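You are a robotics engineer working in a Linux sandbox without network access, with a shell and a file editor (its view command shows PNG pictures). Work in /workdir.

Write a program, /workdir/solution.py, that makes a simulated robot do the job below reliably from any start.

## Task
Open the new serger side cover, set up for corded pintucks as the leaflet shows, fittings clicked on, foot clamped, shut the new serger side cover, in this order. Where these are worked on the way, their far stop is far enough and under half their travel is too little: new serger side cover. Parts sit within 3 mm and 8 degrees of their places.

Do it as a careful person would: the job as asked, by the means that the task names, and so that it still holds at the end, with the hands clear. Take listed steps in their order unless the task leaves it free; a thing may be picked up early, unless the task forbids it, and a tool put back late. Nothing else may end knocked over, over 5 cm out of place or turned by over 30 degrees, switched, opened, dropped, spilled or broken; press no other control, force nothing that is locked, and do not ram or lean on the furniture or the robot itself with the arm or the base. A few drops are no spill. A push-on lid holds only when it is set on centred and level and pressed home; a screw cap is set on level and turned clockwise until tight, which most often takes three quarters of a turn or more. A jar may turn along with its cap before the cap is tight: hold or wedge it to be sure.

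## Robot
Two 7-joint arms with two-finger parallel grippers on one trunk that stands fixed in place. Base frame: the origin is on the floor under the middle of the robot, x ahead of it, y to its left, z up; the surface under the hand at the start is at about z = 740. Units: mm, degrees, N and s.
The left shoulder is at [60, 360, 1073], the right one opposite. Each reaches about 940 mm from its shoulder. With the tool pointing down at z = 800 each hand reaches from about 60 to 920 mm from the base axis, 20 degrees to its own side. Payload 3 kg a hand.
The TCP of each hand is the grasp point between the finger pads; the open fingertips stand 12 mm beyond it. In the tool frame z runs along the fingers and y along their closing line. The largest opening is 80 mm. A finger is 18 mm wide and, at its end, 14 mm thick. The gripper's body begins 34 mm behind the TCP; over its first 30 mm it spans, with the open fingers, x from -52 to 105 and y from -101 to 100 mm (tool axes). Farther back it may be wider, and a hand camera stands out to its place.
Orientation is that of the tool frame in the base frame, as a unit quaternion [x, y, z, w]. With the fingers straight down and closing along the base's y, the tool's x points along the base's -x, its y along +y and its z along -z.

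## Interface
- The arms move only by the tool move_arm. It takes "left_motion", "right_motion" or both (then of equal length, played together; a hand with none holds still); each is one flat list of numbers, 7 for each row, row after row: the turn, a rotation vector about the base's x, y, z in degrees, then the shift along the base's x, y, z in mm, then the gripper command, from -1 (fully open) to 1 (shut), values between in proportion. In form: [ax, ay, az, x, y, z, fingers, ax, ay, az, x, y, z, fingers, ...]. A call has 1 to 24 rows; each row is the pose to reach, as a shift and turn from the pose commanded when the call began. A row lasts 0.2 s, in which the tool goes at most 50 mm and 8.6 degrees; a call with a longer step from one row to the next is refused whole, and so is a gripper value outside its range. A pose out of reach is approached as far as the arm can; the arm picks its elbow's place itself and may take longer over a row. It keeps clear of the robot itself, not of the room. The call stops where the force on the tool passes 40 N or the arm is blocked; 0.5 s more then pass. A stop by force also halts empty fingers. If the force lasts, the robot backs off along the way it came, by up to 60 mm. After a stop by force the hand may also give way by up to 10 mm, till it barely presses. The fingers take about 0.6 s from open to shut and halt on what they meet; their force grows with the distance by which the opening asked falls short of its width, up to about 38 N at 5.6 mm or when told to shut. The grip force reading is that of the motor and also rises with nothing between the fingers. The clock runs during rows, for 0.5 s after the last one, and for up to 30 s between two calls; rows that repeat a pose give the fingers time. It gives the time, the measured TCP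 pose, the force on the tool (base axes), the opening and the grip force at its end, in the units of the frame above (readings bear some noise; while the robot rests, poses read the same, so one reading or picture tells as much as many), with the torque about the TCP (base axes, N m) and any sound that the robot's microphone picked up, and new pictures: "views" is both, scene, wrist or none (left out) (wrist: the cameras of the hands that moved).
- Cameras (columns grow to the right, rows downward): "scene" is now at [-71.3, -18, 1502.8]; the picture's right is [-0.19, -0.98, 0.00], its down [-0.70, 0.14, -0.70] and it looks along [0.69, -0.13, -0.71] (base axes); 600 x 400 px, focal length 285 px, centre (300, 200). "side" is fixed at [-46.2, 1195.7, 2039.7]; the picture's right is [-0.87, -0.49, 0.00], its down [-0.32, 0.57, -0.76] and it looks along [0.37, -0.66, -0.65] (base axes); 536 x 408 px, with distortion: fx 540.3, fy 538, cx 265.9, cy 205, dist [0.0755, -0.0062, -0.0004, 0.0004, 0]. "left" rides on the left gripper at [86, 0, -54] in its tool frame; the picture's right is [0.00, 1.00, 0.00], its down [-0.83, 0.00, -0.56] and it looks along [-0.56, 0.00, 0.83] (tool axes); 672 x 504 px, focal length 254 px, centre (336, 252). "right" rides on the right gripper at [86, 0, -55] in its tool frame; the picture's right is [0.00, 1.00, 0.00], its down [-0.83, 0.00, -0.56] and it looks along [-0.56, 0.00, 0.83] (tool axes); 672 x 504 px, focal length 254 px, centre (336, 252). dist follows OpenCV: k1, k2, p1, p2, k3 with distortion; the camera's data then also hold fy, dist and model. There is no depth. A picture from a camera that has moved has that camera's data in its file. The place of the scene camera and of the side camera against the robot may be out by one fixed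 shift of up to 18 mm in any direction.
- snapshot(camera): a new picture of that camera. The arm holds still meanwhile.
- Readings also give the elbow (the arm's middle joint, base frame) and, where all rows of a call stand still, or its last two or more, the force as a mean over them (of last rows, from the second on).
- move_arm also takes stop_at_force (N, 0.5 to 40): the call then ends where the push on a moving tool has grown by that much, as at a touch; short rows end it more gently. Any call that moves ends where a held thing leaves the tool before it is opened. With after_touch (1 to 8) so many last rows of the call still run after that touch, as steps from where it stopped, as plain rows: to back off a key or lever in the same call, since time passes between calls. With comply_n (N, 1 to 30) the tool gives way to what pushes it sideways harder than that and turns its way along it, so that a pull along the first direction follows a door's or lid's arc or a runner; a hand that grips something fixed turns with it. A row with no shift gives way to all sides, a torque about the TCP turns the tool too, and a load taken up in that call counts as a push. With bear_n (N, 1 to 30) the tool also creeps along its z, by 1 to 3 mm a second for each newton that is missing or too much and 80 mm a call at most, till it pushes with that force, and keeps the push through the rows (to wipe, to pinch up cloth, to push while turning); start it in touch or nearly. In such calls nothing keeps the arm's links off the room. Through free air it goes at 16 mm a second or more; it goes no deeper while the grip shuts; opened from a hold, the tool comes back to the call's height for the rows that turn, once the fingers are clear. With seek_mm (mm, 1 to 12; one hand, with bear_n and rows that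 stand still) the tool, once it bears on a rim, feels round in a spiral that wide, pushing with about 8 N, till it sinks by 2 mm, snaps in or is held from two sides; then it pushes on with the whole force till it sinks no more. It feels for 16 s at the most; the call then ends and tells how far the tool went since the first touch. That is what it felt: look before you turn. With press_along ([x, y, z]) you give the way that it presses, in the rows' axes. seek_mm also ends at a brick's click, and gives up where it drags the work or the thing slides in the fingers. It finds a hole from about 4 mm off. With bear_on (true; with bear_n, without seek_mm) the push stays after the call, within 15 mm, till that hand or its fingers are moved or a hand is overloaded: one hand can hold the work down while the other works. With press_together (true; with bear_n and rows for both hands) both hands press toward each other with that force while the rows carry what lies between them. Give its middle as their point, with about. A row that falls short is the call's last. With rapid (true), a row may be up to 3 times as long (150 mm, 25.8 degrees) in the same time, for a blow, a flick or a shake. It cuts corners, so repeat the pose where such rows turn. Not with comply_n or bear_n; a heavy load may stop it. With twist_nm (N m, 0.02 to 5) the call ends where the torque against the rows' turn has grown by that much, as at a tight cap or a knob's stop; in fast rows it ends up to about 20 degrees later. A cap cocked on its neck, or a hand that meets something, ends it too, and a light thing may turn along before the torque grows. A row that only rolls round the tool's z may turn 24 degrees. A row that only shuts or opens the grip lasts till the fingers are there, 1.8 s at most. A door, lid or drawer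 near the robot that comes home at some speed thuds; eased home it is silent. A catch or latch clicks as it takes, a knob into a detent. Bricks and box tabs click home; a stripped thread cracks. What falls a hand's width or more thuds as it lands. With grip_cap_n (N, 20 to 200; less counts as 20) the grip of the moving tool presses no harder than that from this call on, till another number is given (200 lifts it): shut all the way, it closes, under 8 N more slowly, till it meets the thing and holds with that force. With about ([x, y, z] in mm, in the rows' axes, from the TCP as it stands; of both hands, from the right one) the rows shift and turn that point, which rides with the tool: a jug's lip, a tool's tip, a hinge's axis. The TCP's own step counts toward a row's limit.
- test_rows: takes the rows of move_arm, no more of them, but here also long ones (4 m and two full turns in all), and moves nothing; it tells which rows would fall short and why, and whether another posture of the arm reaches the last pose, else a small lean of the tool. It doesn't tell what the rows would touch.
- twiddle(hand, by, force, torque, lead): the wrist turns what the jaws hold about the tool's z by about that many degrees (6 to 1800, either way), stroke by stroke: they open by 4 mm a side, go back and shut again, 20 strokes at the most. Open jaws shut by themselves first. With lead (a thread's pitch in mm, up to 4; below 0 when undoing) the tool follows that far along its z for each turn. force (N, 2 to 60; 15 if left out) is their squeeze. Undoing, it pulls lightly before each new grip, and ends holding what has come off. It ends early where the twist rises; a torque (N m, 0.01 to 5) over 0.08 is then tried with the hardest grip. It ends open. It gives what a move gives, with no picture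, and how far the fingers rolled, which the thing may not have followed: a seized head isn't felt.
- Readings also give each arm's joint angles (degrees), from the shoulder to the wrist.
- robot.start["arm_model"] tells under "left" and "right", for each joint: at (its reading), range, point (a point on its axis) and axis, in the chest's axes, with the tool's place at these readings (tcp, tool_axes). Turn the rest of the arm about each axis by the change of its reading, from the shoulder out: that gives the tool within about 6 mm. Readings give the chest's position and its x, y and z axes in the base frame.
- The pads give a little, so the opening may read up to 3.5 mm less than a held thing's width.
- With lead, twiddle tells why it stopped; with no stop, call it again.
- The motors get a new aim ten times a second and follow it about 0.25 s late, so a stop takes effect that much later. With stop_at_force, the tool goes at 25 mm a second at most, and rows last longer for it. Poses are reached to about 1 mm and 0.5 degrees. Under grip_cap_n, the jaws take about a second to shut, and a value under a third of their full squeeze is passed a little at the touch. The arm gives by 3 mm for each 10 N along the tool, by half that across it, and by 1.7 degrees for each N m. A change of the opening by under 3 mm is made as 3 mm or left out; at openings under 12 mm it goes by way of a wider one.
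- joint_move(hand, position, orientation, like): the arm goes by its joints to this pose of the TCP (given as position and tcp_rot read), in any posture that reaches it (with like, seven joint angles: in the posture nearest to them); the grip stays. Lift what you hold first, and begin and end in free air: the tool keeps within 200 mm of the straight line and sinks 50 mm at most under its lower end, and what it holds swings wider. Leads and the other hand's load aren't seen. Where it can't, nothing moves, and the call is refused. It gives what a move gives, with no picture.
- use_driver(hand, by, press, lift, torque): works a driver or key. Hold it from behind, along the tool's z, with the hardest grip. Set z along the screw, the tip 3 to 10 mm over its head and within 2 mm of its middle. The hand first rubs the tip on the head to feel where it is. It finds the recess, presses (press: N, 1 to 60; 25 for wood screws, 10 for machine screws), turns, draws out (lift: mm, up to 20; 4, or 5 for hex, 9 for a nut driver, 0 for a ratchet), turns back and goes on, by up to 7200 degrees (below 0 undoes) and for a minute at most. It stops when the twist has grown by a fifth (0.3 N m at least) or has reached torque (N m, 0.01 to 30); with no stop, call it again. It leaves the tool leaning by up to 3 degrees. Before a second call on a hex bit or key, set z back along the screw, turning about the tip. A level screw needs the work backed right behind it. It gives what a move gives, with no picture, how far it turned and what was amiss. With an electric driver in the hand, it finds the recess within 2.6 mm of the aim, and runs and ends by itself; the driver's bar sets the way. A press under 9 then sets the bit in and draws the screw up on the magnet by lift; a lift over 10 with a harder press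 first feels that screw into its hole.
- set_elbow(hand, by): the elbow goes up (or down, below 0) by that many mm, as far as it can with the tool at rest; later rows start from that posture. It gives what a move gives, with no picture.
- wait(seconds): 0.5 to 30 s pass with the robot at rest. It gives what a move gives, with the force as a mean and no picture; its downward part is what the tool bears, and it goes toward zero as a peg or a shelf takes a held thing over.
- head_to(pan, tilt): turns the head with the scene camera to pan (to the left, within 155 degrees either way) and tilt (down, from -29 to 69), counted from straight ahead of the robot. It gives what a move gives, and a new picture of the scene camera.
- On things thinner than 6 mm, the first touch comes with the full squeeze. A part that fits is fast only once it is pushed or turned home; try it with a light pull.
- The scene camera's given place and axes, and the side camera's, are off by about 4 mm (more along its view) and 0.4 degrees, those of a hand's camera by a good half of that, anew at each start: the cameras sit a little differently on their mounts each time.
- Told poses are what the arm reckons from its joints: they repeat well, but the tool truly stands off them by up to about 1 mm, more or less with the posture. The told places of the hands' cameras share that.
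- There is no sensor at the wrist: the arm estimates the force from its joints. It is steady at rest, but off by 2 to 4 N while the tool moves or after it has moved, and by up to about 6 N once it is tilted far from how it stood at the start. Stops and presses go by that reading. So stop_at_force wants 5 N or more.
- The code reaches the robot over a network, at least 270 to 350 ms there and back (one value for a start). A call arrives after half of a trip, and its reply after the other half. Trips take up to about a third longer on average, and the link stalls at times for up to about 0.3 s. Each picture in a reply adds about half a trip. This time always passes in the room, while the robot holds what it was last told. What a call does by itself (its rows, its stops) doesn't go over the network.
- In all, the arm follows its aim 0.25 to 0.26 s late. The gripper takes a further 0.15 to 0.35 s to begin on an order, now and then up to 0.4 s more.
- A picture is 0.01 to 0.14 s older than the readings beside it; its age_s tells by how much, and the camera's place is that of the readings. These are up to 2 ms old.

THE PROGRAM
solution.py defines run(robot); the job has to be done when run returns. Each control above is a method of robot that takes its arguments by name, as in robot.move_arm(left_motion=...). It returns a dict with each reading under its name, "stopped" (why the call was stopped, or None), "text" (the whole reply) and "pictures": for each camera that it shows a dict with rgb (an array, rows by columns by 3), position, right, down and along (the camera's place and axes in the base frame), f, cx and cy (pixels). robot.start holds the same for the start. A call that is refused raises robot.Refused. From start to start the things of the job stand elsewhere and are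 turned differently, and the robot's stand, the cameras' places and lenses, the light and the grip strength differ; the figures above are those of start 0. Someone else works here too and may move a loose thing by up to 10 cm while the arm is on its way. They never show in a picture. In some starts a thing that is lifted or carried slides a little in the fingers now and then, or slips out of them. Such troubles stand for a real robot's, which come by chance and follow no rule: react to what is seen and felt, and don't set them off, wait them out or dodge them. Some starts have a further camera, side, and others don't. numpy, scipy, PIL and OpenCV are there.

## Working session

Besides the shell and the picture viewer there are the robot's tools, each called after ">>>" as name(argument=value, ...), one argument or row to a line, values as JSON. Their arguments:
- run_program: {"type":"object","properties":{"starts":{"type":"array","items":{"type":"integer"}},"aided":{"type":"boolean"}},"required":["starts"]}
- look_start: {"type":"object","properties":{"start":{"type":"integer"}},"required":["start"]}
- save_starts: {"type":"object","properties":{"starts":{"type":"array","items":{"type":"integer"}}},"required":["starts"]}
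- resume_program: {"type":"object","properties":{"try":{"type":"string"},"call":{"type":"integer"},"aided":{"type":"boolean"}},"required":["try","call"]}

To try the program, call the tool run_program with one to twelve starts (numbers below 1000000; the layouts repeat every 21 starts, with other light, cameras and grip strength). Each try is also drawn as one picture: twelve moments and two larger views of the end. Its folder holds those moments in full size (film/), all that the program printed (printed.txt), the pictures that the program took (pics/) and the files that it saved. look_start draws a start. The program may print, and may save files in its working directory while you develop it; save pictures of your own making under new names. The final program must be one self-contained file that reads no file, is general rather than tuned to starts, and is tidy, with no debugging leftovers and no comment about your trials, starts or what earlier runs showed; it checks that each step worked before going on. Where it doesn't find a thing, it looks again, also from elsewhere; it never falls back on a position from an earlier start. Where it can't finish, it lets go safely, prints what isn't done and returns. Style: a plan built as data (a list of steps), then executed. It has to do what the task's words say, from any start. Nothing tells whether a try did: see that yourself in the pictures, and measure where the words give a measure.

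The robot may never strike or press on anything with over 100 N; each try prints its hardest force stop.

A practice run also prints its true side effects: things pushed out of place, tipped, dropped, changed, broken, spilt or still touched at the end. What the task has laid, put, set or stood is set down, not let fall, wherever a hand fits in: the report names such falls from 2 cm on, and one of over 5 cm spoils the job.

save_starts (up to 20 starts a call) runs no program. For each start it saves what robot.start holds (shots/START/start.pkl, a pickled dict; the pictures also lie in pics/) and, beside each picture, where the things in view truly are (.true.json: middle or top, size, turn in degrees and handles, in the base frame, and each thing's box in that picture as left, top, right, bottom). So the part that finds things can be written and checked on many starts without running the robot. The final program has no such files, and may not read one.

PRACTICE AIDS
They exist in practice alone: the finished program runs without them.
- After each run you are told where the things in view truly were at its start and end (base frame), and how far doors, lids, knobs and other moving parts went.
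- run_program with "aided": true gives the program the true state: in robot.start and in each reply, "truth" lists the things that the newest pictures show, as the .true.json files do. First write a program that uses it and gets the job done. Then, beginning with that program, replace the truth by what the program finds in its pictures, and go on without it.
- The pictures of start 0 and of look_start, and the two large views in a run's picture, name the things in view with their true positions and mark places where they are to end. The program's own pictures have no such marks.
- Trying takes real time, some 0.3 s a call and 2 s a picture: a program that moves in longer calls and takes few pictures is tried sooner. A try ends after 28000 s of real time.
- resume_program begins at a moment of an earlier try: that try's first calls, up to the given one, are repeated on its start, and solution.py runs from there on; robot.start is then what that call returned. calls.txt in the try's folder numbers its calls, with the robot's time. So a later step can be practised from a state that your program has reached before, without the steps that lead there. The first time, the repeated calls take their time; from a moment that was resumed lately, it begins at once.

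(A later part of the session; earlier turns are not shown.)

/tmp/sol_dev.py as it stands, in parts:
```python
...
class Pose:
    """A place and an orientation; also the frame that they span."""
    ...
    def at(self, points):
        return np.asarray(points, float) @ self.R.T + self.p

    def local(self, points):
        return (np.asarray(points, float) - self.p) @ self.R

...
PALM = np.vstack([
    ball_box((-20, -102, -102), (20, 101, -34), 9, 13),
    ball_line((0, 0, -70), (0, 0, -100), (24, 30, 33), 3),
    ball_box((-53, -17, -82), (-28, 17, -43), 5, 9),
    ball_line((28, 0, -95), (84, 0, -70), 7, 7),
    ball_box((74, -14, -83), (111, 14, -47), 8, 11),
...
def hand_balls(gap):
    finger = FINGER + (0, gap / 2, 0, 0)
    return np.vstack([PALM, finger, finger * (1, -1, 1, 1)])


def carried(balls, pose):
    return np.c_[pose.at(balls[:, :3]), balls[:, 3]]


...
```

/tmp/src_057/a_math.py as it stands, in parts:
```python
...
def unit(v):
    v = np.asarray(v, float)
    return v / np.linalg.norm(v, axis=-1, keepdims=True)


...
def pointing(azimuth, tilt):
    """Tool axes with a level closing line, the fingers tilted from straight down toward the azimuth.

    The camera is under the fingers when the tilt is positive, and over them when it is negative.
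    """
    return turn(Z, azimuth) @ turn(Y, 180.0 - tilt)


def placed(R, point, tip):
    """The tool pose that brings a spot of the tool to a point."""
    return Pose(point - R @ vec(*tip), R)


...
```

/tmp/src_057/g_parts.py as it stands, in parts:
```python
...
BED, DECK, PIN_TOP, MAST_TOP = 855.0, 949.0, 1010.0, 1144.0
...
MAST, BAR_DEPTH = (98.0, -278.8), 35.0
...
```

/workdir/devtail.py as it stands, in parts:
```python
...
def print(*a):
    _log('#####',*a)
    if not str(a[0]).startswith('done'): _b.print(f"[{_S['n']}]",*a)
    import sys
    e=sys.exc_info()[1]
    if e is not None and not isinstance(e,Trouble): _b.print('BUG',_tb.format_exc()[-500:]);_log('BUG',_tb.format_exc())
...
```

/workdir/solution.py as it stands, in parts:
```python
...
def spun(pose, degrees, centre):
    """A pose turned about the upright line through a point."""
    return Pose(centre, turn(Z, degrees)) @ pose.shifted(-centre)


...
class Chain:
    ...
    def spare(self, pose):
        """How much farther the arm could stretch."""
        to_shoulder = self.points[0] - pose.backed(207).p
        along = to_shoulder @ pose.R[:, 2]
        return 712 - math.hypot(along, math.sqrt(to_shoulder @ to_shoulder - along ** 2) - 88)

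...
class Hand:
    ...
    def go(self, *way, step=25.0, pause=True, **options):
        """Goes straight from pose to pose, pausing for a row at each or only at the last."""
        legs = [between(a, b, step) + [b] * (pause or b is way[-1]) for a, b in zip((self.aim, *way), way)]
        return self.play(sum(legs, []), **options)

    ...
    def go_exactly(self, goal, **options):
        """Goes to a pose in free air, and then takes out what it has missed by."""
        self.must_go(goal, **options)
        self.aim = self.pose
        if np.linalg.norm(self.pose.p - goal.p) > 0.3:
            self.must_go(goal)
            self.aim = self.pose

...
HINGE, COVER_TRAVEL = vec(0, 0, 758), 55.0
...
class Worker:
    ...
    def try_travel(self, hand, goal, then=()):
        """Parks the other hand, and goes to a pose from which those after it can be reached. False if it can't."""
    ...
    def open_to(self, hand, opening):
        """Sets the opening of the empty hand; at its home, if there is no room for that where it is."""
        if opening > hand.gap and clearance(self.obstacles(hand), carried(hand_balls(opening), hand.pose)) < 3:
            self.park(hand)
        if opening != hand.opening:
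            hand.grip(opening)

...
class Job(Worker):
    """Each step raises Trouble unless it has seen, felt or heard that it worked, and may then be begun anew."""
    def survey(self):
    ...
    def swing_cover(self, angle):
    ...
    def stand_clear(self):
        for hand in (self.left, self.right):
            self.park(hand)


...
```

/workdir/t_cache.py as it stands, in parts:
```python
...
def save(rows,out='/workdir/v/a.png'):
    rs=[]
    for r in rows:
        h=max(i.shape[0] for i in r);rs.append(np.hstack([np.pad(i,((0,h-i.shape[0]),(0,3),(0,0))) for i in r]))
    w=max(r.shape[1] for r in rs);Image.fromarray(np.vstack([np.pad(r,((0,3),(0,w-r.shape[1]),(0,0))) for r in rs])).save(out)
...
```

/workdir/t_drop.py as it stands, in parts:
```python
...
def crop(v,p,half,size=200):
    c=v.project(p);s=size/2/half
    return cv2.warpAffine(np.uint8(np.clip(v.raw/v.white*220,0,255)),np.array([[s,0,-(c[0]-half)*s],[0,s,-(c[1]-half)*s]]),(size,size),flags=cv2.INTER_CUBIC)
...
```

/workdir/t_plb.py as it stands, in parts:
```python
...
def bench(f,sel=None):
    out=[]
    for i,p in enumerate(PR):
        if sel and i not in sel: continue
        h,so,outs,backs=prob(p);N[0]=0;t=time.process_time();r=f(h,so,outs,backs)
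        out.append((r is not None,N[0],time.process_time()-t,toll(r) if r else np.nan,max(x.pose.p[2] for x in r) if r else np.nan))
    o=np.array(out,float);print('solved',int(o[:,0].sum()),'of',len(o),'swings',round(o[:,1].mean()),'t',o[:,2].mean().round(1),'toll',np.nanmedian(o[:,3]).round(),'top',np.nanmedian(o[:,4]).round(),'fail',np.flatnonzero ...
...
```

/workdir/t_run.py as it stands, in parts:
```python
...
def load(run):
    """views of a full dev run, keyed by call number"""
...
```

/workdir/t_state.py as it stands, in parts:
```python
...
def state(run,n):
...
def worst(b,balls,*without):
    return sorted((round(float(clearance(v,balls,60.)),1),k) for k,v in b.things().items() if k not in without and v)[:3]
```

```bash
cd /workdir && awk -F'[][ ]' '$2>=266 && $2<=375' runs/066_start149/log.txt | cut -c1-240
```

```text
[266 t576]   touch short 2.9 [152.4, -186.7, 982.2]
[266 t576]   set_down height -0.1
[267 t577]   grip (39,) 38.5
[269 t581]   look right [152.2, -186.8, 1037.5] az 230 tilt -10 gap 38.5
[269 t581]   measure follow_up holder 2 True [153.0, -186.4, 949.0] yaw -150.0 lean 0 by [-0.1, 0.3, 0.0] [0.93]
[269 t581] ##### done: put a cone holder on the left pin
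[269 t581]   move holder 3 right tilt -10 -10 az 65 200 room 12 7 [0.0, 0.0, 160.0] pin 2 [147.7, -335.0, 949.0] yaw -180.0 lean 0 offset 0.0 [0.0, 0.0, 0.0] 3s
[275 t596]   look right [-77.8, -412.9, 923.1] az 65 tilt -10 gap 38.5
[277 t599]   look right [-77.8, -412.8, 827.8] az 65 tilt -10 gap 38.5
[277 t599]   measure approach holder 3 True [-78.2, -412.9, 740.0] yaw 45.0 lean 0 by [-0.1, 0.5, 0.0] [0.98]
[277 t599]   measure approach holder 3 True [-78.1, -412.9, 740.0] yaw 45.0 lean 0 by [0.0, 0.0, 0.0] [0.99, 0.97]
[280 t605]   touch short 0.2 [-77.9, -412.5, 773.4]
[281 t607]   grip (0,) 27.4
[281 t607]   HOLD holder 3 27.4
[289 t624]   carried 73 top 1063 edge 246
[290 t625]   look right [147.3, -334.5, 1052.8] az 200 tilt -9 gap 27.4
[293 t629]   call move_arm right [147.4, -335.0, 1050.4] F [0.1, -2.6, 1.2] gap 27.4 [] stopped in row 2 (right hand): the force 
[294 t631]   call move_arm right [147.0, -334.6, 1047.7] F [2.2, -1.0, 1.8] gap 27.4 [] stopped in row 4 (right hand): the force 
[295 t632]   call move_arm right [148.0, -334.4, 1046.7] F [10.1, 4.4, -1.0] gap 27.4 [] stopped in row 2 (right hand): the force 
[295 t632]   touch short 67.3 [148.0, -334.4, 1046.7]
[295 t632]   set_down height 64.3
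[296 t633]   look right [147.9, -334.1, 1046.8] az 199 tilt -9 gap 27.4
[297 t638]   call move_arm right [154.3, -333.8, 1029.3] F [0.9, 2.4, 0.0] gap 27.8 [] stopped in row 2 (right hand): the force on the tool passed its limit at 56 N (the readings are from ['the right tool went since the first touch: [6.6, 2
[298 t639]   call move_arm right [154.1, -333.5, 1027.6] F [1.0, 2.1, 1.1] gap 27.4 [] stopped in row 2 (right hand): the force 
[299 t640]   call move_arm right [153.9, -333.9, 1028.5] F [-0.9, 0.3, 2.0] gap 27.4 [] stopped in row 1 (right hand): the force 
[299 t640]   touch short 49.1 [153.9, -333.9, 1028.5]
[299 t640]   feel_in height 46.1
[300 t641]   call move_arm right [150.4, -332.2, 1034.4] F [4.0, 2.4, 0.2] gap 27.0 [] stopped in row 3 (right hand): the force on the tool passed its limit at 96 N (the readings are from 
[300 t641] ##### trouble: put a cone holder on the right pin: the holder 3 doesn't go down on its pin
[307 t656]   carried 79 top 1132 edge 184
[308 t657]   carried 2 top 798 edge 184
[309 t658]   look right [-219.7, -619.3, 798.0] az 60 tilt -10 gap 27.0
[309 t658]   SLID in hand [-1.7, 0.9, 2.5] [-2.3, 4.2, -0.3]
[312 t664]   call move_arm right [-222.8, -622.1, 776.6] F [0.0, -0.5, 2.4] gap 27.0 [] stopped in row 9 (right hand): the force 
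[312 t664]   touch short 4.6 [-222.8, -622.1, 776.6]
[312 t664]   set_down height 0.5
[313 t665]   grip (39.4,) 38.9
[315 t668]   look right [-223.2, -621.4, 831.6] az 60 tilt -5 gap 38.9
[315 t668]   measure follow_up holder 3 True [-220.7, -619.6, 740.0] yaw 40.0 lean 0 by [-0.8, 0.2, 0.0] [1.0]
[315 t668]   move holder 3 right tilt -10 -10 az 55 200 room 12 7 [0.0, 0.0, 160.0] pin 2 [147.7, -335.0, 949.0] yaw -180.0 lean 0 offset 0.0 [0.0, 0.0, 0.0] 2s
[316 t672]   grip (39,) 38.9
[318 t675]   look right [-220.5, -619.2, 922.7] az 55 tilt -10 gap 38.9
[320 t677]   look right [-220.1, -618.9, 828.6] az 55 tilt -10 gap 38.9
[320 t677]   measure review holder 3 False [-220.7, -619.6, 740.0] yaw 35.0 lean 0 by [0.0, 0.0, 0.0] [0.0]
[320 t677]   find holder 3 True [-157.1, -651.6, 740.0] yaw -20.0 lean 0 0.1s
[320 t677] ##### trouble: put a cone holder on the right pin: no longer in its place: holder 3
[320 t677]   move holder 3 right tilt -10 -10 az 5 200 room 12 7 [0.0, 0.0, 160.0] pin 2 [147.7, -335.0, 949.0] yaw -180.0 lean 0 offset 0.0 [0.0, 0.0, 0.0] 2s
[322 t683]   look right [-156.6, -651.6, 923.1] az 5 tilt -10 gap 38.9
[324 t685]   look right [-156.8, -651.1, 828.3] az 5 tilt -10 gap 38.9
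[324 t685]   measure approach holder 3 True [-157.8, -651.7, 740.0] yaw -15.0 lean 0 by [-0.6, -0.3, 0.0] [0.99]
[324 t685]   measure approach holder 3 True [-157.7, -651.7, 740.0] yaw -15.0 lean 0 by [0.1, -0.0, 0.0] [1.0, 0.99]
[327 t691]   touch short 0.6 [-157.7, -651.5, 773.2]
[328 t693]   grip (0,) 27.8
[328 t693]   HOLD holder 3 27.8
[337 t714]   carried 110 top 1059 edge 254
[338 t715]   look right [147.5, -334.4, 1053.0] az 200 tilt -10 gap 27.8
[340 t719]   call move_arm right [148.0, -336.2, 1052.2] F [-0.1, -0.3, 1.8] gap 27.8 [] stopped in row 2 (right hand): the force on the tool passed its limit at 42 N (the readings are from 
[340 t719] ##### trouble: put a cone holder on the right pin: the right hand was stopped: stopped in row 2 (right hand): the force on the tool passed its limit at 42 N (the readings are from after the stop); the commanded pose is now the me
[348 t733]   carried 73 top 1062 edge 173
[349 t734]   carried 2 top 798 edge 173
[350 t735]   look right [-179.7, -480.0, 798.0] az 60 tilt -10 gap 27.8
[353 t741]   call move_arm right [-180.1, -480.3, 773.2] F [-0.8, -1.4, 1.8] gap 27.8 [] stopped in row 10 (right hand): the forc 
[353 t741]   touch short 4.1 [-180.1, -480.3, 773.2]
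[353 t741]   set_down height 0.1
[354 t743]   grip (39.8,) 40.0
[356 t746]   look right [-180.6, -480.4, 828.2] az 60 tilt -10 gap 40.0
[356 t746]   measure follow_up holder 3 True [-180.3, -480.1, 740.0] yaw 40.0 lean 0 by [-0.2, -0.2, 0.0] [1.0]
[356 t746]   move holder 3 right tilt 30 30 az 55 85 room 12 9 [0.0, 0.0, 160.0] pin 2 [147.7, -335.0, 949.0] yaw 65.0 lean 0 offset 0.0 [0.0, 0.0, 0.0] 2s
[357 t750]   grip (39,) 40.0
[360 t755]   look right [-181.4, -481.2, 934.5] az 55 tilt 30 gap 40.0
[362 t758]   look right [-181.5, -481.2, 840.3] az 55 tilt 30 gap 40.0
[362 t758]   measure approach holder 3 True [-180.2, -480.2, 740.0] yaw 35.0 lean 0 by [0.1, -0.0, 0.0] [0.94]
[362 t758]   measure approach holder 3 True [-180.3, -480.4, 740.0] yaw 35.0 lean 0 by [0.1, -0.3, 0.0] [0.99, 0.91]
[365 t764]   touch short 0.8 [-181.1, -480.7, 785.2]
[366 t765]   grip (0,) 25.2
[366 t765]   HOLD holder 3 25.2
[371 t777]   carried 35 top 1069 edge 172
[372 t778]   look right [147.2, -336.2, 1065.0] az 85 tilt 30 gap 25.2
[375 t786]   touch short 3.0 [146.9, -336.0, 994.2]
[375 t786]   set_down height -0.1
```

```bash
cd /workdir && grep -n "MAST\b\|MAST_TOP =\|PIN_TOP =\|PINS\b.*=\|TABLE.*=.*BED" src/g_parts.py src/a_math.py src/f_fit.py src/e_eye.py | head; sed -n '/^SERGER_BODY/,/^COVER_BODY/p' src/g_parts.py; cat t_self.py | head -30; ls runs/066_start149/film
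```

```text
src/g_parts.py:5:BED, DECK, PIN_TOP, MAST_TOP = 855.0, 949.0, 1010.0, 1144.0
src/g_parts.py:6:PINS = [(153.0, -186.7), (153.0, -258.8), (147.7, -335.0), (54.7, -339.8)]
src/g_parts.py:7:MAST, BAR_DEPTH = (98.0, -278.8), 35.0
src/g_parts.py:27:    "mast": Post((*MAST, DECK), MAST_TOP - DECK, 6.5),
src/g_parts.py:45:    (colour, points + (*MAST, 0)) for colour, points in MAST_SHAPE.pieces]
SERGER_BODY = {
    "bed": Block((-130, -184, TABLE), (126, -58, BED)),
    "pillar": Block((-38, -308, TABLE), (173, -183, DECK)),
    "door handle": Block((-46, -300, 866), (-36, -284, 902)),
    "head": Block((-34, -308, 920), (75, 31, 1016), 38),
    "thread guides": Block((70, -308, 940), (83, -120, 998)),
    "face": Block((-34, -58, 903), (74, 31, 975), 6),
    "take-up": Block((-42, -56, 908), (-30, -24, 1005), 3),
    "needle housing": Block((-39, -80, 922), (-15, -59, 950)),
    "needle": Block((-38, -80, 880), (25, -60, 925)),
    "slider": Block((-42, -126, 950), (-30, -102, 968)),
    "selector": Block((-44, -262, 955), (-30, -240, 975)),
    "dial": Block((-30, -329, 940), (14, -305, 984), 21),
    "feed lever": Block((-33, -331, 802), (1, -305, 815)),
    "handwheel": Block((50, -332, 786), (118, -305, 854), 33),
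    "deck": Block((21, -364, 893), (191, -149, DECK)),
    "lever": Block((-30, 28, 886), (8, 44, 921)),
    "mast": Post((*MAST, DECK), MAST_TOP - DECK, 6.5),
    **{f"pin {k}": Post((*pin, DECK), PIN_TOP - DECK, 6.5, 3) for k, pin in enumerate(PINS)}}
COVER_BODY = {
from dev import *
import re,ast
rig=Rig(Fake(0));rows=[]
for f in sorted(glob.glob('runs/04[0-9]*/log.txt')):
    for l in open(f):
        if 'REFUSED joint_move' in l:
            v=[np.array(ast.literal_eval(x)) for x in re.findall(r'\[[-0-9., ]+\]',l)]
            if len(v)!=4: continue
            for h in (rig.left,rig.right):
                if np.linalg.norm(h.chain.forward(v[1])[0]-v[0])<25: rows.append((f[5:-8],h,v[1],v[3],l[30:95]))
def feats(h,q):
    p,R,pts,ax=h.chain.forward(q);b=h.chain.balls(q);S=pts[0]
    hand=carried(hand_balls(80),Pose(p,R));col=Post((*S[:2],700),S[2]-700,1);up=Balls(ball_line(S,pts[2],1,8))
    return [round(float(clearance([o],x,400.))) for o in (col,up) for x in (b[:7],hand)]+[round(float(clearance([HEAD],np.vstack([b,hand]),400.))),round(float(min(b[:,2]-b[:,3]))),np.round(pts[3]).astype(int).tolist()]
if __name__=='__main__':
  last=None
  for r,h,a,b,t in rows:
    if last is not None and np.abs(last-b).max()<12: continue
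    last=b;print(r,h.side[0],a.astype(int).tolist(),feats(h,a)[:4],'->',b.astype(int).tolist(),feats(h,b),'' if 'no way' in t else t)
00_0s.png
01_37s.png
02_100s.png
03_143s.png
04_202s.png
05_282s.png
06_439s.png
07_618s.png
08_805s.png
09_940s.png
10_1121s.png
11_1264s.png
```

```bash
cd /workdir && python - <<'E'
from PIL import Image
a=Image.open('runs/065_start149/pics/445_scene.png');print(a.size)
b=Image.open('start0/pics/000_scene.png');c=Image.open('start0/pics/000_side.png')
W=Image.new('RGB',(1400,900))
W.paste(a.crop((230,130,460,330)).resize((690,600),Image.LANCZOS),(0,0))
W.paste(b.resize((690,460),Image.LANCZOS),(700,0))
W.paste(c.resize((578,440),Image.LANCZOS),(700,460))
W.save('v/hand1.png')
E
```

```text
(600, 400)
```

View /workdir/v/hand1.png

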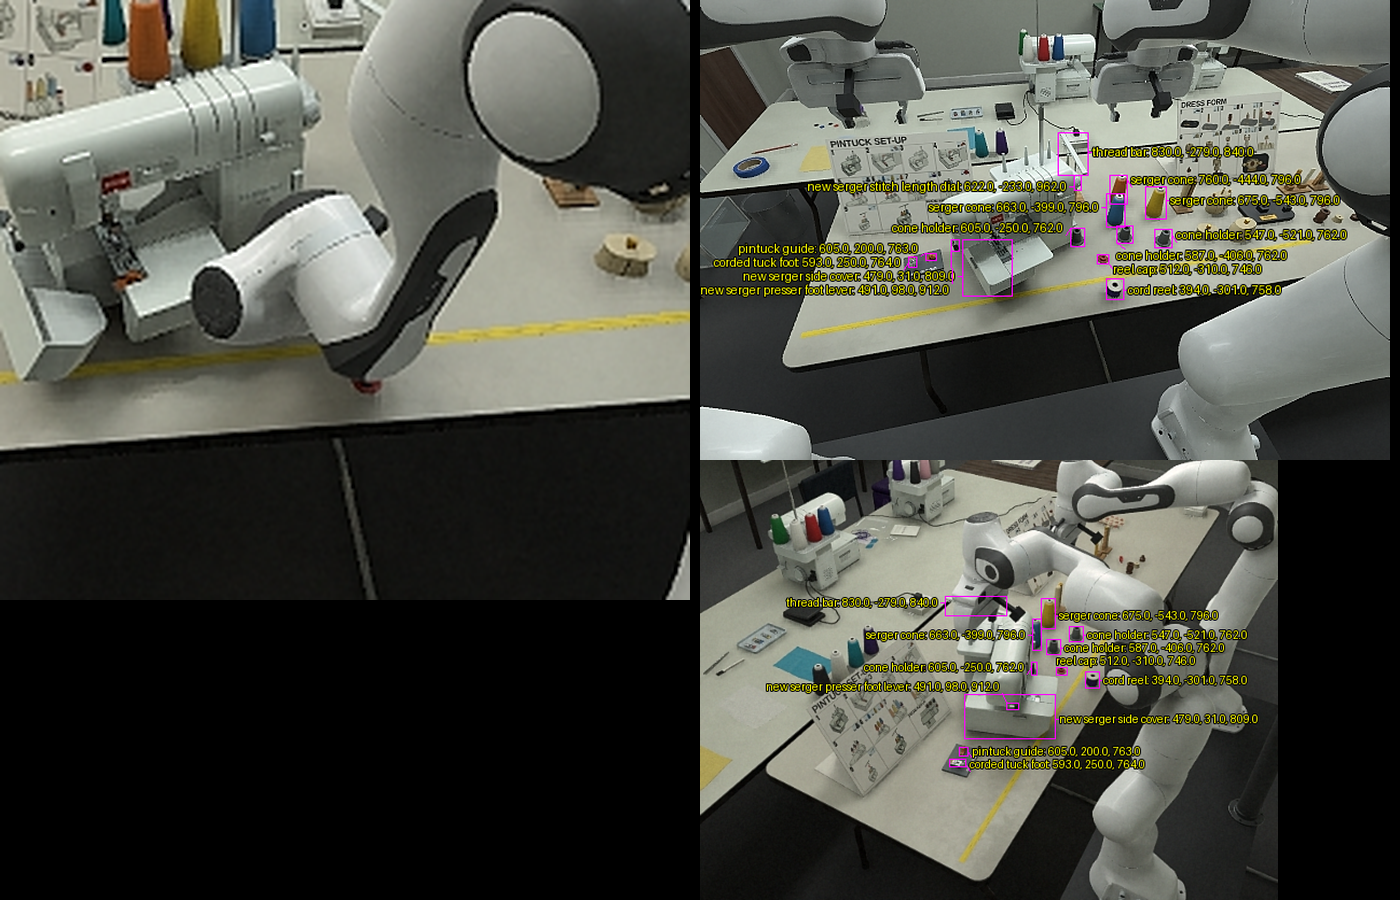

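```bash
cd /workdir && export OMP_NUM_THREADS=1
python - <<'E'
from t_state import *
j=state('066_start149',269);b=j.bench;F=b.serger
P=pickle.load(open('runs/066_start149/views.pkl','rb'))
v=[v for v in P['views'] if v['n']==290][0];T=Pose(*v['tool'])
top=F.at((*MAST,MAST_TOP))
for u,vv,z in ((147.3,-334.5,1052.8),(147.4,-335,1050.4),(148,-334.4,1046.7),(154.3,-333.8,1029.3),(149.6,-334.6,982.2)):
    p=Pose(F.at((u,vv,z)),T.R);print(z,p.local(top).round(1),worst(b,carried(hand_balls(27),p),'holder 3','pin 2'))
print(T.R.round(3))
E
sed -n '/^MAST_SHAPE/,/^$/p' src/g_parts.py | head; grep -n "^MOUTH" -A3 src/g_parts.py; grep -h " move " runs/05[247]_*/log.txt runs/064*/log.txt | grep -E "pin [0-3]" | awk '{for(i=1;i<=NF;i++){if($i=="tilt")t=$(i+2);if($i=="az")a=$(i+2);if($i=="room")r=$(i+2);if($i=="pin")p=$(i+1)};k=($4=="holder")?"holder":($5=="cone")?"cone":$4; print k,p,t,a,r}' | sort | uniq -c | sort -k2,2 -k3,3n -k1,1nr | awk '{printf "%s:%s/p%s/t%s/a%s/r%s  ",$1,$2,$3,$4,$5,$6}' | cut -c1-3500
```

```text
1052.8 [-33.9 -55.5 -98.1] [(7.9, 'mast'), (55.9, 'pin 1'), (60.0, 'bar')]
1050.4 [ -33.6  -56.  -100.5] [(8.0, 'mast'), (55.0, 'pin 1'), (59.2, 'holder 1')]
1046.7 [ -33.6  -55.4 -104.2] [(8.6, 'mast'), (52.5, 'pin 1'), (55.9, 'holder 1')]
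1029.3 [ -36.9  -54.8 -122.4] [(14.9, 'mast'), (43.4, 'holder 1'), (45.4, 'pin 1')]
982.2 [ -24.6  -55.6 -168.1] [(7.5, 'pin 1'), (8.4, 'mast'), (20.3, 'deck')]
[[ 0.928  0.34   0.154]
 [ 0.335 -0.94   0.055]
 [ 0.164  0.    -0.986]]
MAST_SHAPE = Shape([("any", rings((5, DECK), (5, 1108))), ("any", rings((6.5, 1108), (6.5, MAST_TOP)))])
MOUTH = Shape([("any", rings((6.5, 0))), ("black", rings((3.5, -2)))])
UPRIGHTS = [("any", rings((6.3, DECK), (3, PIN_TOP)) + (*pin, 0)) for pin in PINS] + [
    (colour, points + (*MAST, 0)) for colour, points in MAST_SHAPE.pieces]
PLATE = Shape([("black", corners((-52, -84.1, BED), (-29, -81, BED)))], [[(*a, BED), (*b, BED)] for a, b in [
    ((-82.5, -60), (-82.5, -80)), ((-80, -87.1), (-38, -87.1)), ((-34.5, -92), (-34.5, -130)),
    ((-0.9, -90), (-0.9, -104)), ((-130, -62), (-130, -130))]])
SERGER = Shape([LABEL, *UPRIGHTS], BED_EDGES + DECK_EDGES + list(np.add(COVER_EDGES, HINGE)))

43:MOUTH = Shape([("any", rings((6.5, 0))), ("black", rings((3.5, -2)))])
44-UPRIGHTS = [("any", rings((6.3, DECK), (3, PIN_TOP)) + (*pin, 0)) for pin in PINS] + [
45-    (colour, points + (*MAST, 0)) for colour, points in MAST_SHAPE.pieces]
46-PLATE = Shape([("black", corners((-52, -84.1, BED), (-29, -81, BED)))], [[(*a, BED), (*b, BED)] for a, b in [
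37:cap/p3/t10/a85/r11  2:cap/p3/t20/a90/r12  27:cone/p0/t0/a55/r12  5:cone/p0/t10/a60/r12  2:cone/p0/t-20/a-105/r11  2:cone/p0/t-50/a165/r12  1:cone/p0/t-20/a-105/r12  1:cone/p0/t20/a-25/r12  28:cone/p1/t0/a75/r12  4:cone/p1/t50/a-55/r10  3:cone/p1/t50/a-60/r12  1:cone/p1/t-50/a125/r10  1:cone/p1/t-60/a130/r9  1:cone/p1/t10/a165/r12  1:cone/p1/t50/a-55/r9  1:cone/p1/t60/a-50/r9  15:cone/p2/t0/a95/r12  6:cone/p2/t10/a85/r12  5:cone/p2/t40/a70/r12  4:cone/p2/t20/a80/r12  4:cone/p2/t30/a75/r12  4:cone/p2/t50/a65/r12  1:cone/p2/t40/a65/r11  23:holder/p0/t10/a-100/r12  6:holder/p0/t-10/a-120/r12  6:holder/p0/t10/a215/r12  3:holder/p0/t-10/a230/r11  2:holder/p0/t-10/a55/r12  2:holder/p0/t-30/a-195/r11  1:holder/p0/t-10/a-125/r12  24:holder/p1/t10/a-100/r12  8:holder/p1/t10/a165/r12  3:holder/p1/t30/a-55/r3  2:holder/p1/t-30/a75/r12  2:holder/p1/t20/a-95/r12  1:holder/p1/t30/a-105/r12  1:holder/p1/t30/a-60/r4  1:holder/p1/t40/a-55/r11  1:holder/p1/t40/a-60/r11  13:holder/p2/t10/a125/r12  7:holder/p2/t10/a130/r12  4:holder/p2/t-50/a-70/r12  3:holder/p2/t-10/a200/r7  3:holder/p2/t30/a115/r12  2:holder/p2/t-40/a-115/r11  2:holder/p2/t20/a120/r12  1:holder/p2/t0/a-5/r11  1:holder/p2/t0/a135/r11  1:holder/p2/t10/a120/r8  1:holder/p2/t30/a70/r4  1:holder/p2/t40/a110/r10  1:holder/p2/t40/a115/r11  1:holder/p2/t40/a65/r11  36:reel/p3/t-60/a-70/r6  3:reel/p3/t-20/a-85/r4  1:reel/p3/t-40/a-75/r5  1:reel/p3/t40/a85/r5  
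```

```bash
cd /workdir && cat > exp/probe.py <<'E'
def run(robot):
    job = Job(robot)
    job.survey()
    hand, F = job.right, job.bench.serger
    top = F.at((*MAST, MAST_TOP))
    job.open_to(hand, 0)
    for side in (-1, 1):
        R = pointing(F.yaw + (90 if side < 0 else -90) + 180, 30 * side)
        if (side * R[:, 0]) @ F.R[:, 1] < 0:
            R = pointing(F.yaw + (90 if side < 0 else -90), 30 * side)
        rim = top - 6.5 * side * unit(R[:, 0] * (1, 1, 0))
        for y in (-94, -56, 56, 94):
            line = []
            for z in (-48, -75, -100, -118, -132, -146):
                a, b = placed(R, rim, (50 * side, y, z)), placed(R, rim, (6 * side, y, z))
                try:
                    if not job.try_travel(hand, a, [placed(R, rim, (25 * side, y, z))]):
                        line.append('-'); continue
                    hand.go_exactly(a)
                    free = hand.go(b, step=2, stop_at_force=7)
                    p = hand.pose.local(rim)
                    line.append(f"{'free' if free else ''}{p[0]:.0f}@{p[2]:.0f}")
                    hand.go(a, step=8)
                except Trouble as t:
                    line.append(str(t)[:30])
            print('side', side, 'y', y, line)
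E
cat src/*.py exp/probe.py > solution.py; grep -n "def pointing" -A6 src/a_math.py; grep -n "def placed" -A4 src/a_math.py
```

```text
125:def pointing(azimuth, tilt):
126-    """Tool axes with a level closing line, the fingers tilted from straight down toward the azimuth.
127-
128-    The camera is under the fingers when the tilt is positive, and over them when it is negative.
129-    """
130-    return turn(Z, azimuth) @ turn(Y, 180.0 - tilt)
131-
133:def placed(R, point, tip):
134-    """The tool pose that brings a spot of the tool to a point."""
135-    return Pose(point - R @ vec(*tip), R)
136-
137-
```

>>> run_program(
  starts=[146],
  aided=true,
)

```text
start 146: the program ran to its end; ended at 572 s after 263 calls; force stops 0; side effects: none; picture: runs/067_start146/film.png
truly, at the start (base frame, mm): new serger side cover middle [479.0, 31.0, 809.0], turned to -0.0 degrees (shut 0.0, open 55.0); corded tuck foot middle [523.0, 235.0, 764.0], turned -106.0 degrees; cone holder middle [528.0, -231.0, 762.0], turned -95.0 degrees; serger cone middle [680.0, -429.0, 796.0], turned -82.0 degrees; cone holder middle [549.0, -336.0, 762.0], turned -90.0 degrees; serger cone middle [780.0, -459.0, 796.0], turned -82.0 degrees; cone holder middle [673.0, -526.0, 762.0], turned -52.0 degrees; serger cone middle [668.0, -342.0, 796.0], turned -113.0 degrees; cord reel middle [617.0, -251.0, 758.0], turned -74.0 degrees; pintuck guide middle [513.0, 185.0, 763.0], turned -106.0 degrees; reel cap middle [477.0, -313.0, 746.0], turned -105.0 degrees; thread bar middle [978.0, -323.0, 840.0], turned 177.0 degrees; new serger stitch length dial middle [622.0, -233.0, 962.0], turned to 90.0 degrees (shut 0.0, open 180.0); new serger hem selector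 middle [571.0, -182.0, 964.0], slid to -0.0 (shut 0.0, open 14.0); new serger speed slider middle [526.0, -50.0, 959.0], slid to 0.0 (shut 0.0, open 20.0); new serger presser foot lever middle [491.0, 98.0, 912.0], turned to 0.0 degrees (shut 0.0, open 50.0)
truly, at the end (base frame, mm): new serger side cover middle [479.0, 31.0, 809.0], turned to -0.0 degrees (shut 0.0, open 55.0); corded tuck foot middle [523.0, 235.0, 764.0], turned -106.0 degrees; cone holder middle [528.0, -231.0, 762.0], turned -95.0 degrees; serger cone middle [680.0, -429.0, 796.0], turned -82.0 degrees; cone holder middle [549.0, -336.0, 762.0], turned -90.0 degrees; serger cone middle [780.0, -459.0, 796.0], turned -82.0 degrees; cone holder middle [673.0, -526.0, 762.0], turned -52.0 degrees; serger cone middle [668.0, -342.0, 796.0], turned -113.0 degrees; cord reel middle [617.0, -251.0, 758.0], turned -74.0 degrees; pintuck guide middle [513.0, 185.0, 763.0], turned -106.0 degrees; reel cap middle [477.0, -313.0, 746.0], turned -105.0 degrees; thread bar middle [978.0, -323.0, 840.0], turned 177.0 degrees; new serger stitch length dial middle [622.0, -233.0, 962.0], turned to 90.0 degrees (shut 0.0, open 180.0); new serger hem selector middle [571.0, -182.0, 964.0], slid to -0.0 (shut 0.0, open 14.0); new serger threading door middle [574.0, -181.0, 850.0], turned to -0.0 degrees (shut 0.0, open 85.0); new serger speed slider middle [526.0, -50.0, 959.0], slid to 0.0 (shut 0.0, open 20.0)
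truly, parts that move: new serger side cover turns from 0 (shut) to 55 (open) degrees: -0 at the start, -0 to -0 on the way, -0 at the end; new serger stitch length dial turns from 0 (shut) to 180 (open) degrees: 90 at the start, 90 to 90 on the way, 90 at the end; new serger hem selector slides from 0 (shut) to 14 (open) mm: -0 at the start, -0 to -0 on the way, -0 at the end; new serger speed slider slides from 0 (shut) to 20 (open) mm: 0 at the start, 0 to 0 on the way, 0 at the end; new serger presser foot lever turns from 0 (shut) to 50 (open) degrees: 0 at the start, 0 to 0 on the way, 0 at the end; new serger threading door turns from 0 (shut) to 85 (open) degrees: -0 at the start, -0 to -0 on the way, -0 at the end; new serger differential feed lever turns from -15 (shut) to 38 (open) degrees: -0 at the start, -0 to -0 on the way, -0 at the end; new serger needle bar slides from 0 (shut) to 14 (open) mm: -0 at the start, -0 to -0 on the way, -0 at the end
side -1 y -94 ['-20@-48', '-22@-75', '-24@-100', '-16@-117', 'free-9@-131', 'free-6@-146']
side -1 y -56 ['-19@-48', '-19@-75', '-29@-100', '-34@-117', '-33@-131', '-28@-145']
side -1 y 56 ['-18@-48', '-18@-74', '-19@-100', '-10@-119', 'free-7@-132', 'free-6@-147']
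side -1 y 94 ['-18@-47', '-17@-74', '-14@-100', 'free-4@-119', 'free-6@-131', '-']
side 1 y -94 ['19@-48', '21@-75', '24@-100', '16@-118', 'free10@-133', '-']
side 1 y -56 ['19@-48', '18@-74', '30@-100', '34@-117', '34@-132', '27@-146']
side 1 y 56 ['18@-48', '18@-75', '21@-101', '12@-118', 'free7@-132', 'free6@-146']
side 1 y 94 ['17@-48', '17@-75', '14@-100', 'free7@-118', 'free6@-132', 'free6@-145']
```

```bash
cd /workdir
cat > exp/probe.py <<'E'
def run(robot):
    job = Job(robot)
    job.survey()
    F = job.bench.serger
    top = F.at((*MAST, MAST_TOP))
    for hand, sides, ys, zs in ((job.right, (-1,), (-104, -84, -72, -32, 0, 32), (-88, -102, -118, -134, -160)), (job.left, (-1,), (-94, -56, 56), (-100, -120, -135))):
      job.open_to(hand, 0)
      for side in sides:
        R = pointing(F.yaw + 90 + 180 * (hand is job.right), 30 * side)
        if hand is job.right and (side * R[:, 0]) @ F.R[:, 1] < 0 or hand is job.left and (side * R[:, 0]) @ F.R[:, 1] > 0:
            R = spun(Pose((0, 0, 0), R), 180, 0 * Z).R
        rim = top - 6.5 * side * unit(R[:, 0] * (1, 1, 0))
        for y in ys:
            line = []
            for z in zs:
                a, b = placed(R, rim, ((64 if abs(y) < 40 else 48) * side, y, z)), placed(R, rim, (4 * side, y, z))
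                try:
                    if not job.try_travel(hand, a, [placed(R, rim, (45 * side, y, z))]):
                        line.append('-'); continue
                    hand.go_exactly(a)
                    free = hand.go(b, step=2, stop_at_force=7)
                    p = hand.pose.local(rim)
                    line.append(f"{'free' if free else ''}{p[0]:.0f}@{p[2]:.0f}")
                    hand.go(a, step=8)
                except Trouble as t:
                    line.append(str(t)[:30])
            print(hand.side, side, 'y', y, line)
E
cat src/*.py exp/probe.py > solution.py
```

```text
(no output)
```

>>> run_program(
  starts=[146],
  aided=true,
)

```text
start 146: the program ran to its end; ended at 397 s after 183 calls; force stops 0; side effects: none; picture: runs/068_start146/film.png
truly, at the start (base frame, mm): new serger side cover middle [479.0, 31.0, 809.0], turned to -0.0 degrees (shut 0.0, open 55.0); corded tuck foot middle [523.0, 235.0, 764.0], turned -106.0 degrees; cone holder middle [528.0, -231.0, 762.0], turned -95.0 degrees; serger cone middle [680.0, -429.0, 796.0], turned -82.0 degrees; cone holder middle [549.0, -336.0, 762.0], turned -90.0 degrees; serger cone middle [780.0, -459.0, 796.0], turned -82.0 degrees; cone holder middle [673.0, -526.0, 762.0], turned -52.0 degrees; serger cone middle [668.0, -342.0, 796.0], turned -113.0 degrees; cord reel middle [617.0, -251.0, 758.0], turned -74.0 degrees; pintuck guide middle [513.0, 185.0, 763.0], turned -106.0 degrees; reel cap middle [477.0, -313.0, 746.0], turned -105.0 degrees; thread bar middle [978.0, -323.0, 840.0], turned 177.0 degrees; new serger stitch length dial middle [622.0, -233.0, 962.0], turned to 90.0 degrees (shut 0.0, open 180.0); new serger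 hem selector middle [571.0, -182.0, 964.0], slid to -0.0 (shut 0.0, open 14.0); new serger speed slider middle [526.0, -50.0, 959.0], slid to 0.0 (shut 0.0, open 20.0); new serger presser foot lever middle [491.0, 98.0, 912.0], turned to 0.0 degrees (shut 0.0, open 50.0)
truly, at the end (base frame, mm): new serger side cover middle [479.0, 31.0, 809.0], turned to -0.0 degrees (shut 0.0, open 55.0); corded tuck foot middle [523.0, 235.0, 764.0], turned -106.0 degrees; cone holder middle [528.0, -231.0, 762.0], turned -95.0 degrees; serger cone middle [680.0, -429.0, 796.0], turned -82.0 degrees; cone holder middle [549.0, -336.0, 762.0], turned -90.0 degrees; serger cone middle [780.0, -459.0, 796.0], turned -82.0 degrees; cone holder middle [673.0, -526.0, 762.0], turned -52.0 degrees; serger cone middle [668.0, -342.0, 796.0], turned -113.0 degrees; cord reel middle [617.0, -251.0, 758.0], turned -74.0 degrees; pintuck guide middle [513.0, 185.0, 763.0], turned -106.0 degrees; reel cap middle [477.0, -313.0, 746.0], turned -105.0 degrees; thread bar middle [978.0, -323.0, 840.0], turned 177.0 degrees; new serger stitch length dial middle [622.0, -233.0, 962.0], turned to 90.0 degrees (shut 0.0, open 180.0); new serger hem selector middle [571.0, -182.0, 964.0], slid to -0.0 (shut 0.0, open 14.0)
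truly, parts that move: new serger side cover turns from 0 (shut) to 55 (open) degrees: -0 at the start, -0 to -0 on the way, -0 at the end; new serger stitch length dial turns from 0 (shut) to 180 (open) degrees: 90 at the start, 90 to 90 on the way, 90 at the end; new serger hem selector slides from 0 (shut) to 14 (open) mm: -0 at the start, -0 to -0 on the way, -0 at the end; new serger speed slider slides from 0 (shut) to 20 (open) mm: 0 at the start, 0 to 0 on the way, 0 at the end; new serger presser foot lever turns from 0 (shut) to 50 (open) degrees: 0 at the start, 0 to 0 on the way, 0 at the end; new serger threading door turns from 0 (shut) to 85 (open) degrees: -0 at the start, -0 to -0 on the way, -0 at the end; new serger differential feed lever turns from -15 (shut) to 38 (open) degrees: -0 at the start, -0 to -0 on the way, -0 at the end; new serger needle bar slides from 0 (shut) to 14 (open) mm: -0 at the start, -0 to -0 on the way, -0 at the end
right -1 y -104 ['free-4@-88', 'free-3@-102', 'free-4@-118', 'free-4@-134', 'free-5@-160']
right -1 y -84 ['-25@-88', '-28@-102', '-31@-117', '-27@-134', 'free-11@-160']
right -1 y -72 ['-24@-88', '-30@-102', '-32@-117', '-30@-134', '-16@-160']
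right -1 y -32 ['-26@-87', '-29@-102', '-38@-117', '-38@-134', '-33@-160']
right -1 y 0 ['-48@-88', '-40@-102', '-44@-117', '-44@-134', '-43@-160']
right -1 y 32 ['-18@-88', '-21@-101', '-32@-117', '-32@-133', '-30@-160']
left -1 y -94 ['-', '-', '-']
left -1 y -56 ['-', '-', '-']
left -1 y 56 ['-', '-', '-']
```

```bash
cd /workdir
cat > exp/probe.py <<'E'
def run(robot):
    job = Job(robot)
    job.survey()
    F = job.bench.serger
    top = F.at((*MAST, MAST_TOP))
    hand = job.left
    job.open_to(hand, 0)
    for y in (-60, 60):
        line = []
        for z in (-88, -120):
            for side, az in itertools.product((-1, 1), range(-180, 180, 30)):
                R = pointing(az, 30 * side)
                rim = top - 6.5 * side * unit(R[:, 0] * (1, 1, 0))
                a, b = placed(R, rim, (50 * side, y, z)), placed(R, rim, (4 * side, y, z))
                if hand.chain.spare(b) > 10 and job.try_travel(hand, a, [placed(R, rim, (45 * side, y, z))]):
                    hand.go_exactly(a)
                    free = hand.go(b, step=2, stop_at_force=7)
                    p = hand.pose.local(rim)
                    line.append(f"{'free' if free else ''}{p[0]:.0f}@{p[2]:.0f}")
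                    hand.go(a, step=8)
                    break
        print(hand.side, 'y', y, line)
    job.stand_clear()
    job.swing_cover(COVER_TRAVEL)
E
sed -i '/job.stand_clear()/d;/swing_cover/d' exp/probe.py; cat src/*.py exp/probe.py > solution.py; python - <<'E'
from PIL import Image
import glob
b=Image.open('runs/068_start146/pics/000_scene.png') if glob.glob('runs/068_start146/pics/000_scene.png') else Image.open('start0/pics/000_scene.png')
b.crop((50,0,450,130)).resize((1400,455),Image.LANCZOS).save('v/hand2.png')
E
```

```text
(no output)
```

>>> run_program(
  starts=[152],
  aided=true,
)

```text
start 152: the program ran to its end; ended at 138 s after 56 calls; force stops 0; side effects: none; picture: runs/069_start152/film.png
truly, at the start (base frame, mm): new serger side cover middle [429.0, 81.0, 809.0], turned to -0.0 degrees (shut 0.0, open 55.0); corded tuck foot middle [602.0, 377.0, 764.0], turned -55.0 degrees; cone holder middle [490.0, -259.0, 762.0], turned -75.0 degrees; serger cone middle [611.0, -374.0, 796.0], turned -92.0 degrees; cone holder middle [524.0, -376.0, 762.0], turned -92.0 degrees; serger cone middle [605.0, -491.0, 796.0], turned -94.0 degrees; cone holder middle [521.0, -479.0, 762.0], turned -120.0 degrees; serger cone middle [613.0, -271.0, 796.0], turned -67.0 degrees; cord reel middle [456.0, -187.0, 758.0], turned -78.0 degrees; pintuck guide middle [634.0, 337.0, 763.0], turned -55.0 degrees; reel cap middle [458.0, -394.0, 746.0], turned -96.0 degrees; thread bar middle [785.0, -402.0, 840.0], turned 151.0 degrees; new serger stitch length dial middle [572.0, -183.0, 962.0], turned to 90.0 degrees (shut 0.0, open 180.0); new serger hem selector middle [521.0, -132.0, 964.0], slid to -0.0 (shut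 0.0, open 14.0); new serger speed slider middle [476.0, 0.0, 959.0], slid to 0.0 (shut 0.0, open 20.0); new serger presser foot lever middle [441.0, 148.0, 912.0], turned to 0.0 degrees (shut 0.0, open 50.0)
truly, at the end (base frame, mm): new serger side cover middle [429.0, 81.0, 809.0], turned to -0.0 degrees (shut 0.0, open 55.0); corded tuck foot middle [602.0, 377.0, 764.0], turned -55.0 degrees; cone holder middle [490.0, -259.0, 762.0], turned -75.0 degrees; serger cone middle [611.0, -374.0, 796.0], turned -92.0 degrees; cone holder middle [524.0, -376.0, 762.0], turned -92.0 degrees; serger cone middle [605.0, -491.0, 796.0], turned -94.0 degrees; cone holder middle [521.0, -479.0, 762.0], turned -120.0 degrees; serger cone middle [613.0, -271.0, 796.0], turned -67.0 degrees; cord reel middle [456.0, -187.0, 758.0], turned -78.0 degrees; pintuck guide middle [634.0, 337.0, 763.0], turned -55.0 degrees; reel cap middle [458.0, -394.0, 746.0], turned -96.0 degrees; thread bar middle [785.0, -402.0, 840.0], turned 151.0 degrees; new serger stitch length dial middle [572.0, -183.0, 962.0], turned to 90.0 degrees (shut 0.0, open 180.0); new serger hem selector middle [521.0, -132.0, 964.0], slid to -0.0 (shut 0.0, open 14.0); new serger handwheel middle [653.0, -150.0, 804.0], turned to 0.0 degrees (shut 0.0, open 360.0); new serger speed slider middle [476.0, 0.0, 959.0], slid to 0.0 (shut 0.0, open 20.0)
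truly, parts that move: new serger side cover turns from 0 (shut) to 55 (open) degrees: -0 at the start, -0 to -0 on the way, -0 at the end; new serger stitch length dial turns from 0 (shut) to 180 (open) degrees: 90 at the start, 90 to 90 on the way, 90 at the end; new serger hem selector slides from 0 (shut) to 14 (open) mm: -0 at the start, -0 to -0 on the way, -0 at the end; new serger speed slider slides from 0 (shut) to 20 (open) mm: 0 at the start, 0 to 0 on the way, 0 at the end; new serger presser foot lever turns from 0 (shut) to 50 (open) degrees: 0 at the start, 0 to 0 on the way, 0 at the end; new serger threading door turns from 0 (shut) to 85 (open) degrees: -0 at the start, -0 to -0 on the way, -0 at the end; new serger presser bar slides from 0 (shut) to 7 (open) mm: 0 at the start, 0 to 0 on the way, 0 at the end; new serger needle bar slides from 0 (shut) to 14 (open) mm: -0 at the start, -0 to -0 on the way, -0 at the end
left y -60 ['-19@-88', '-10@-120']
left y 60 ['-24@-88', '-33@-119']
```

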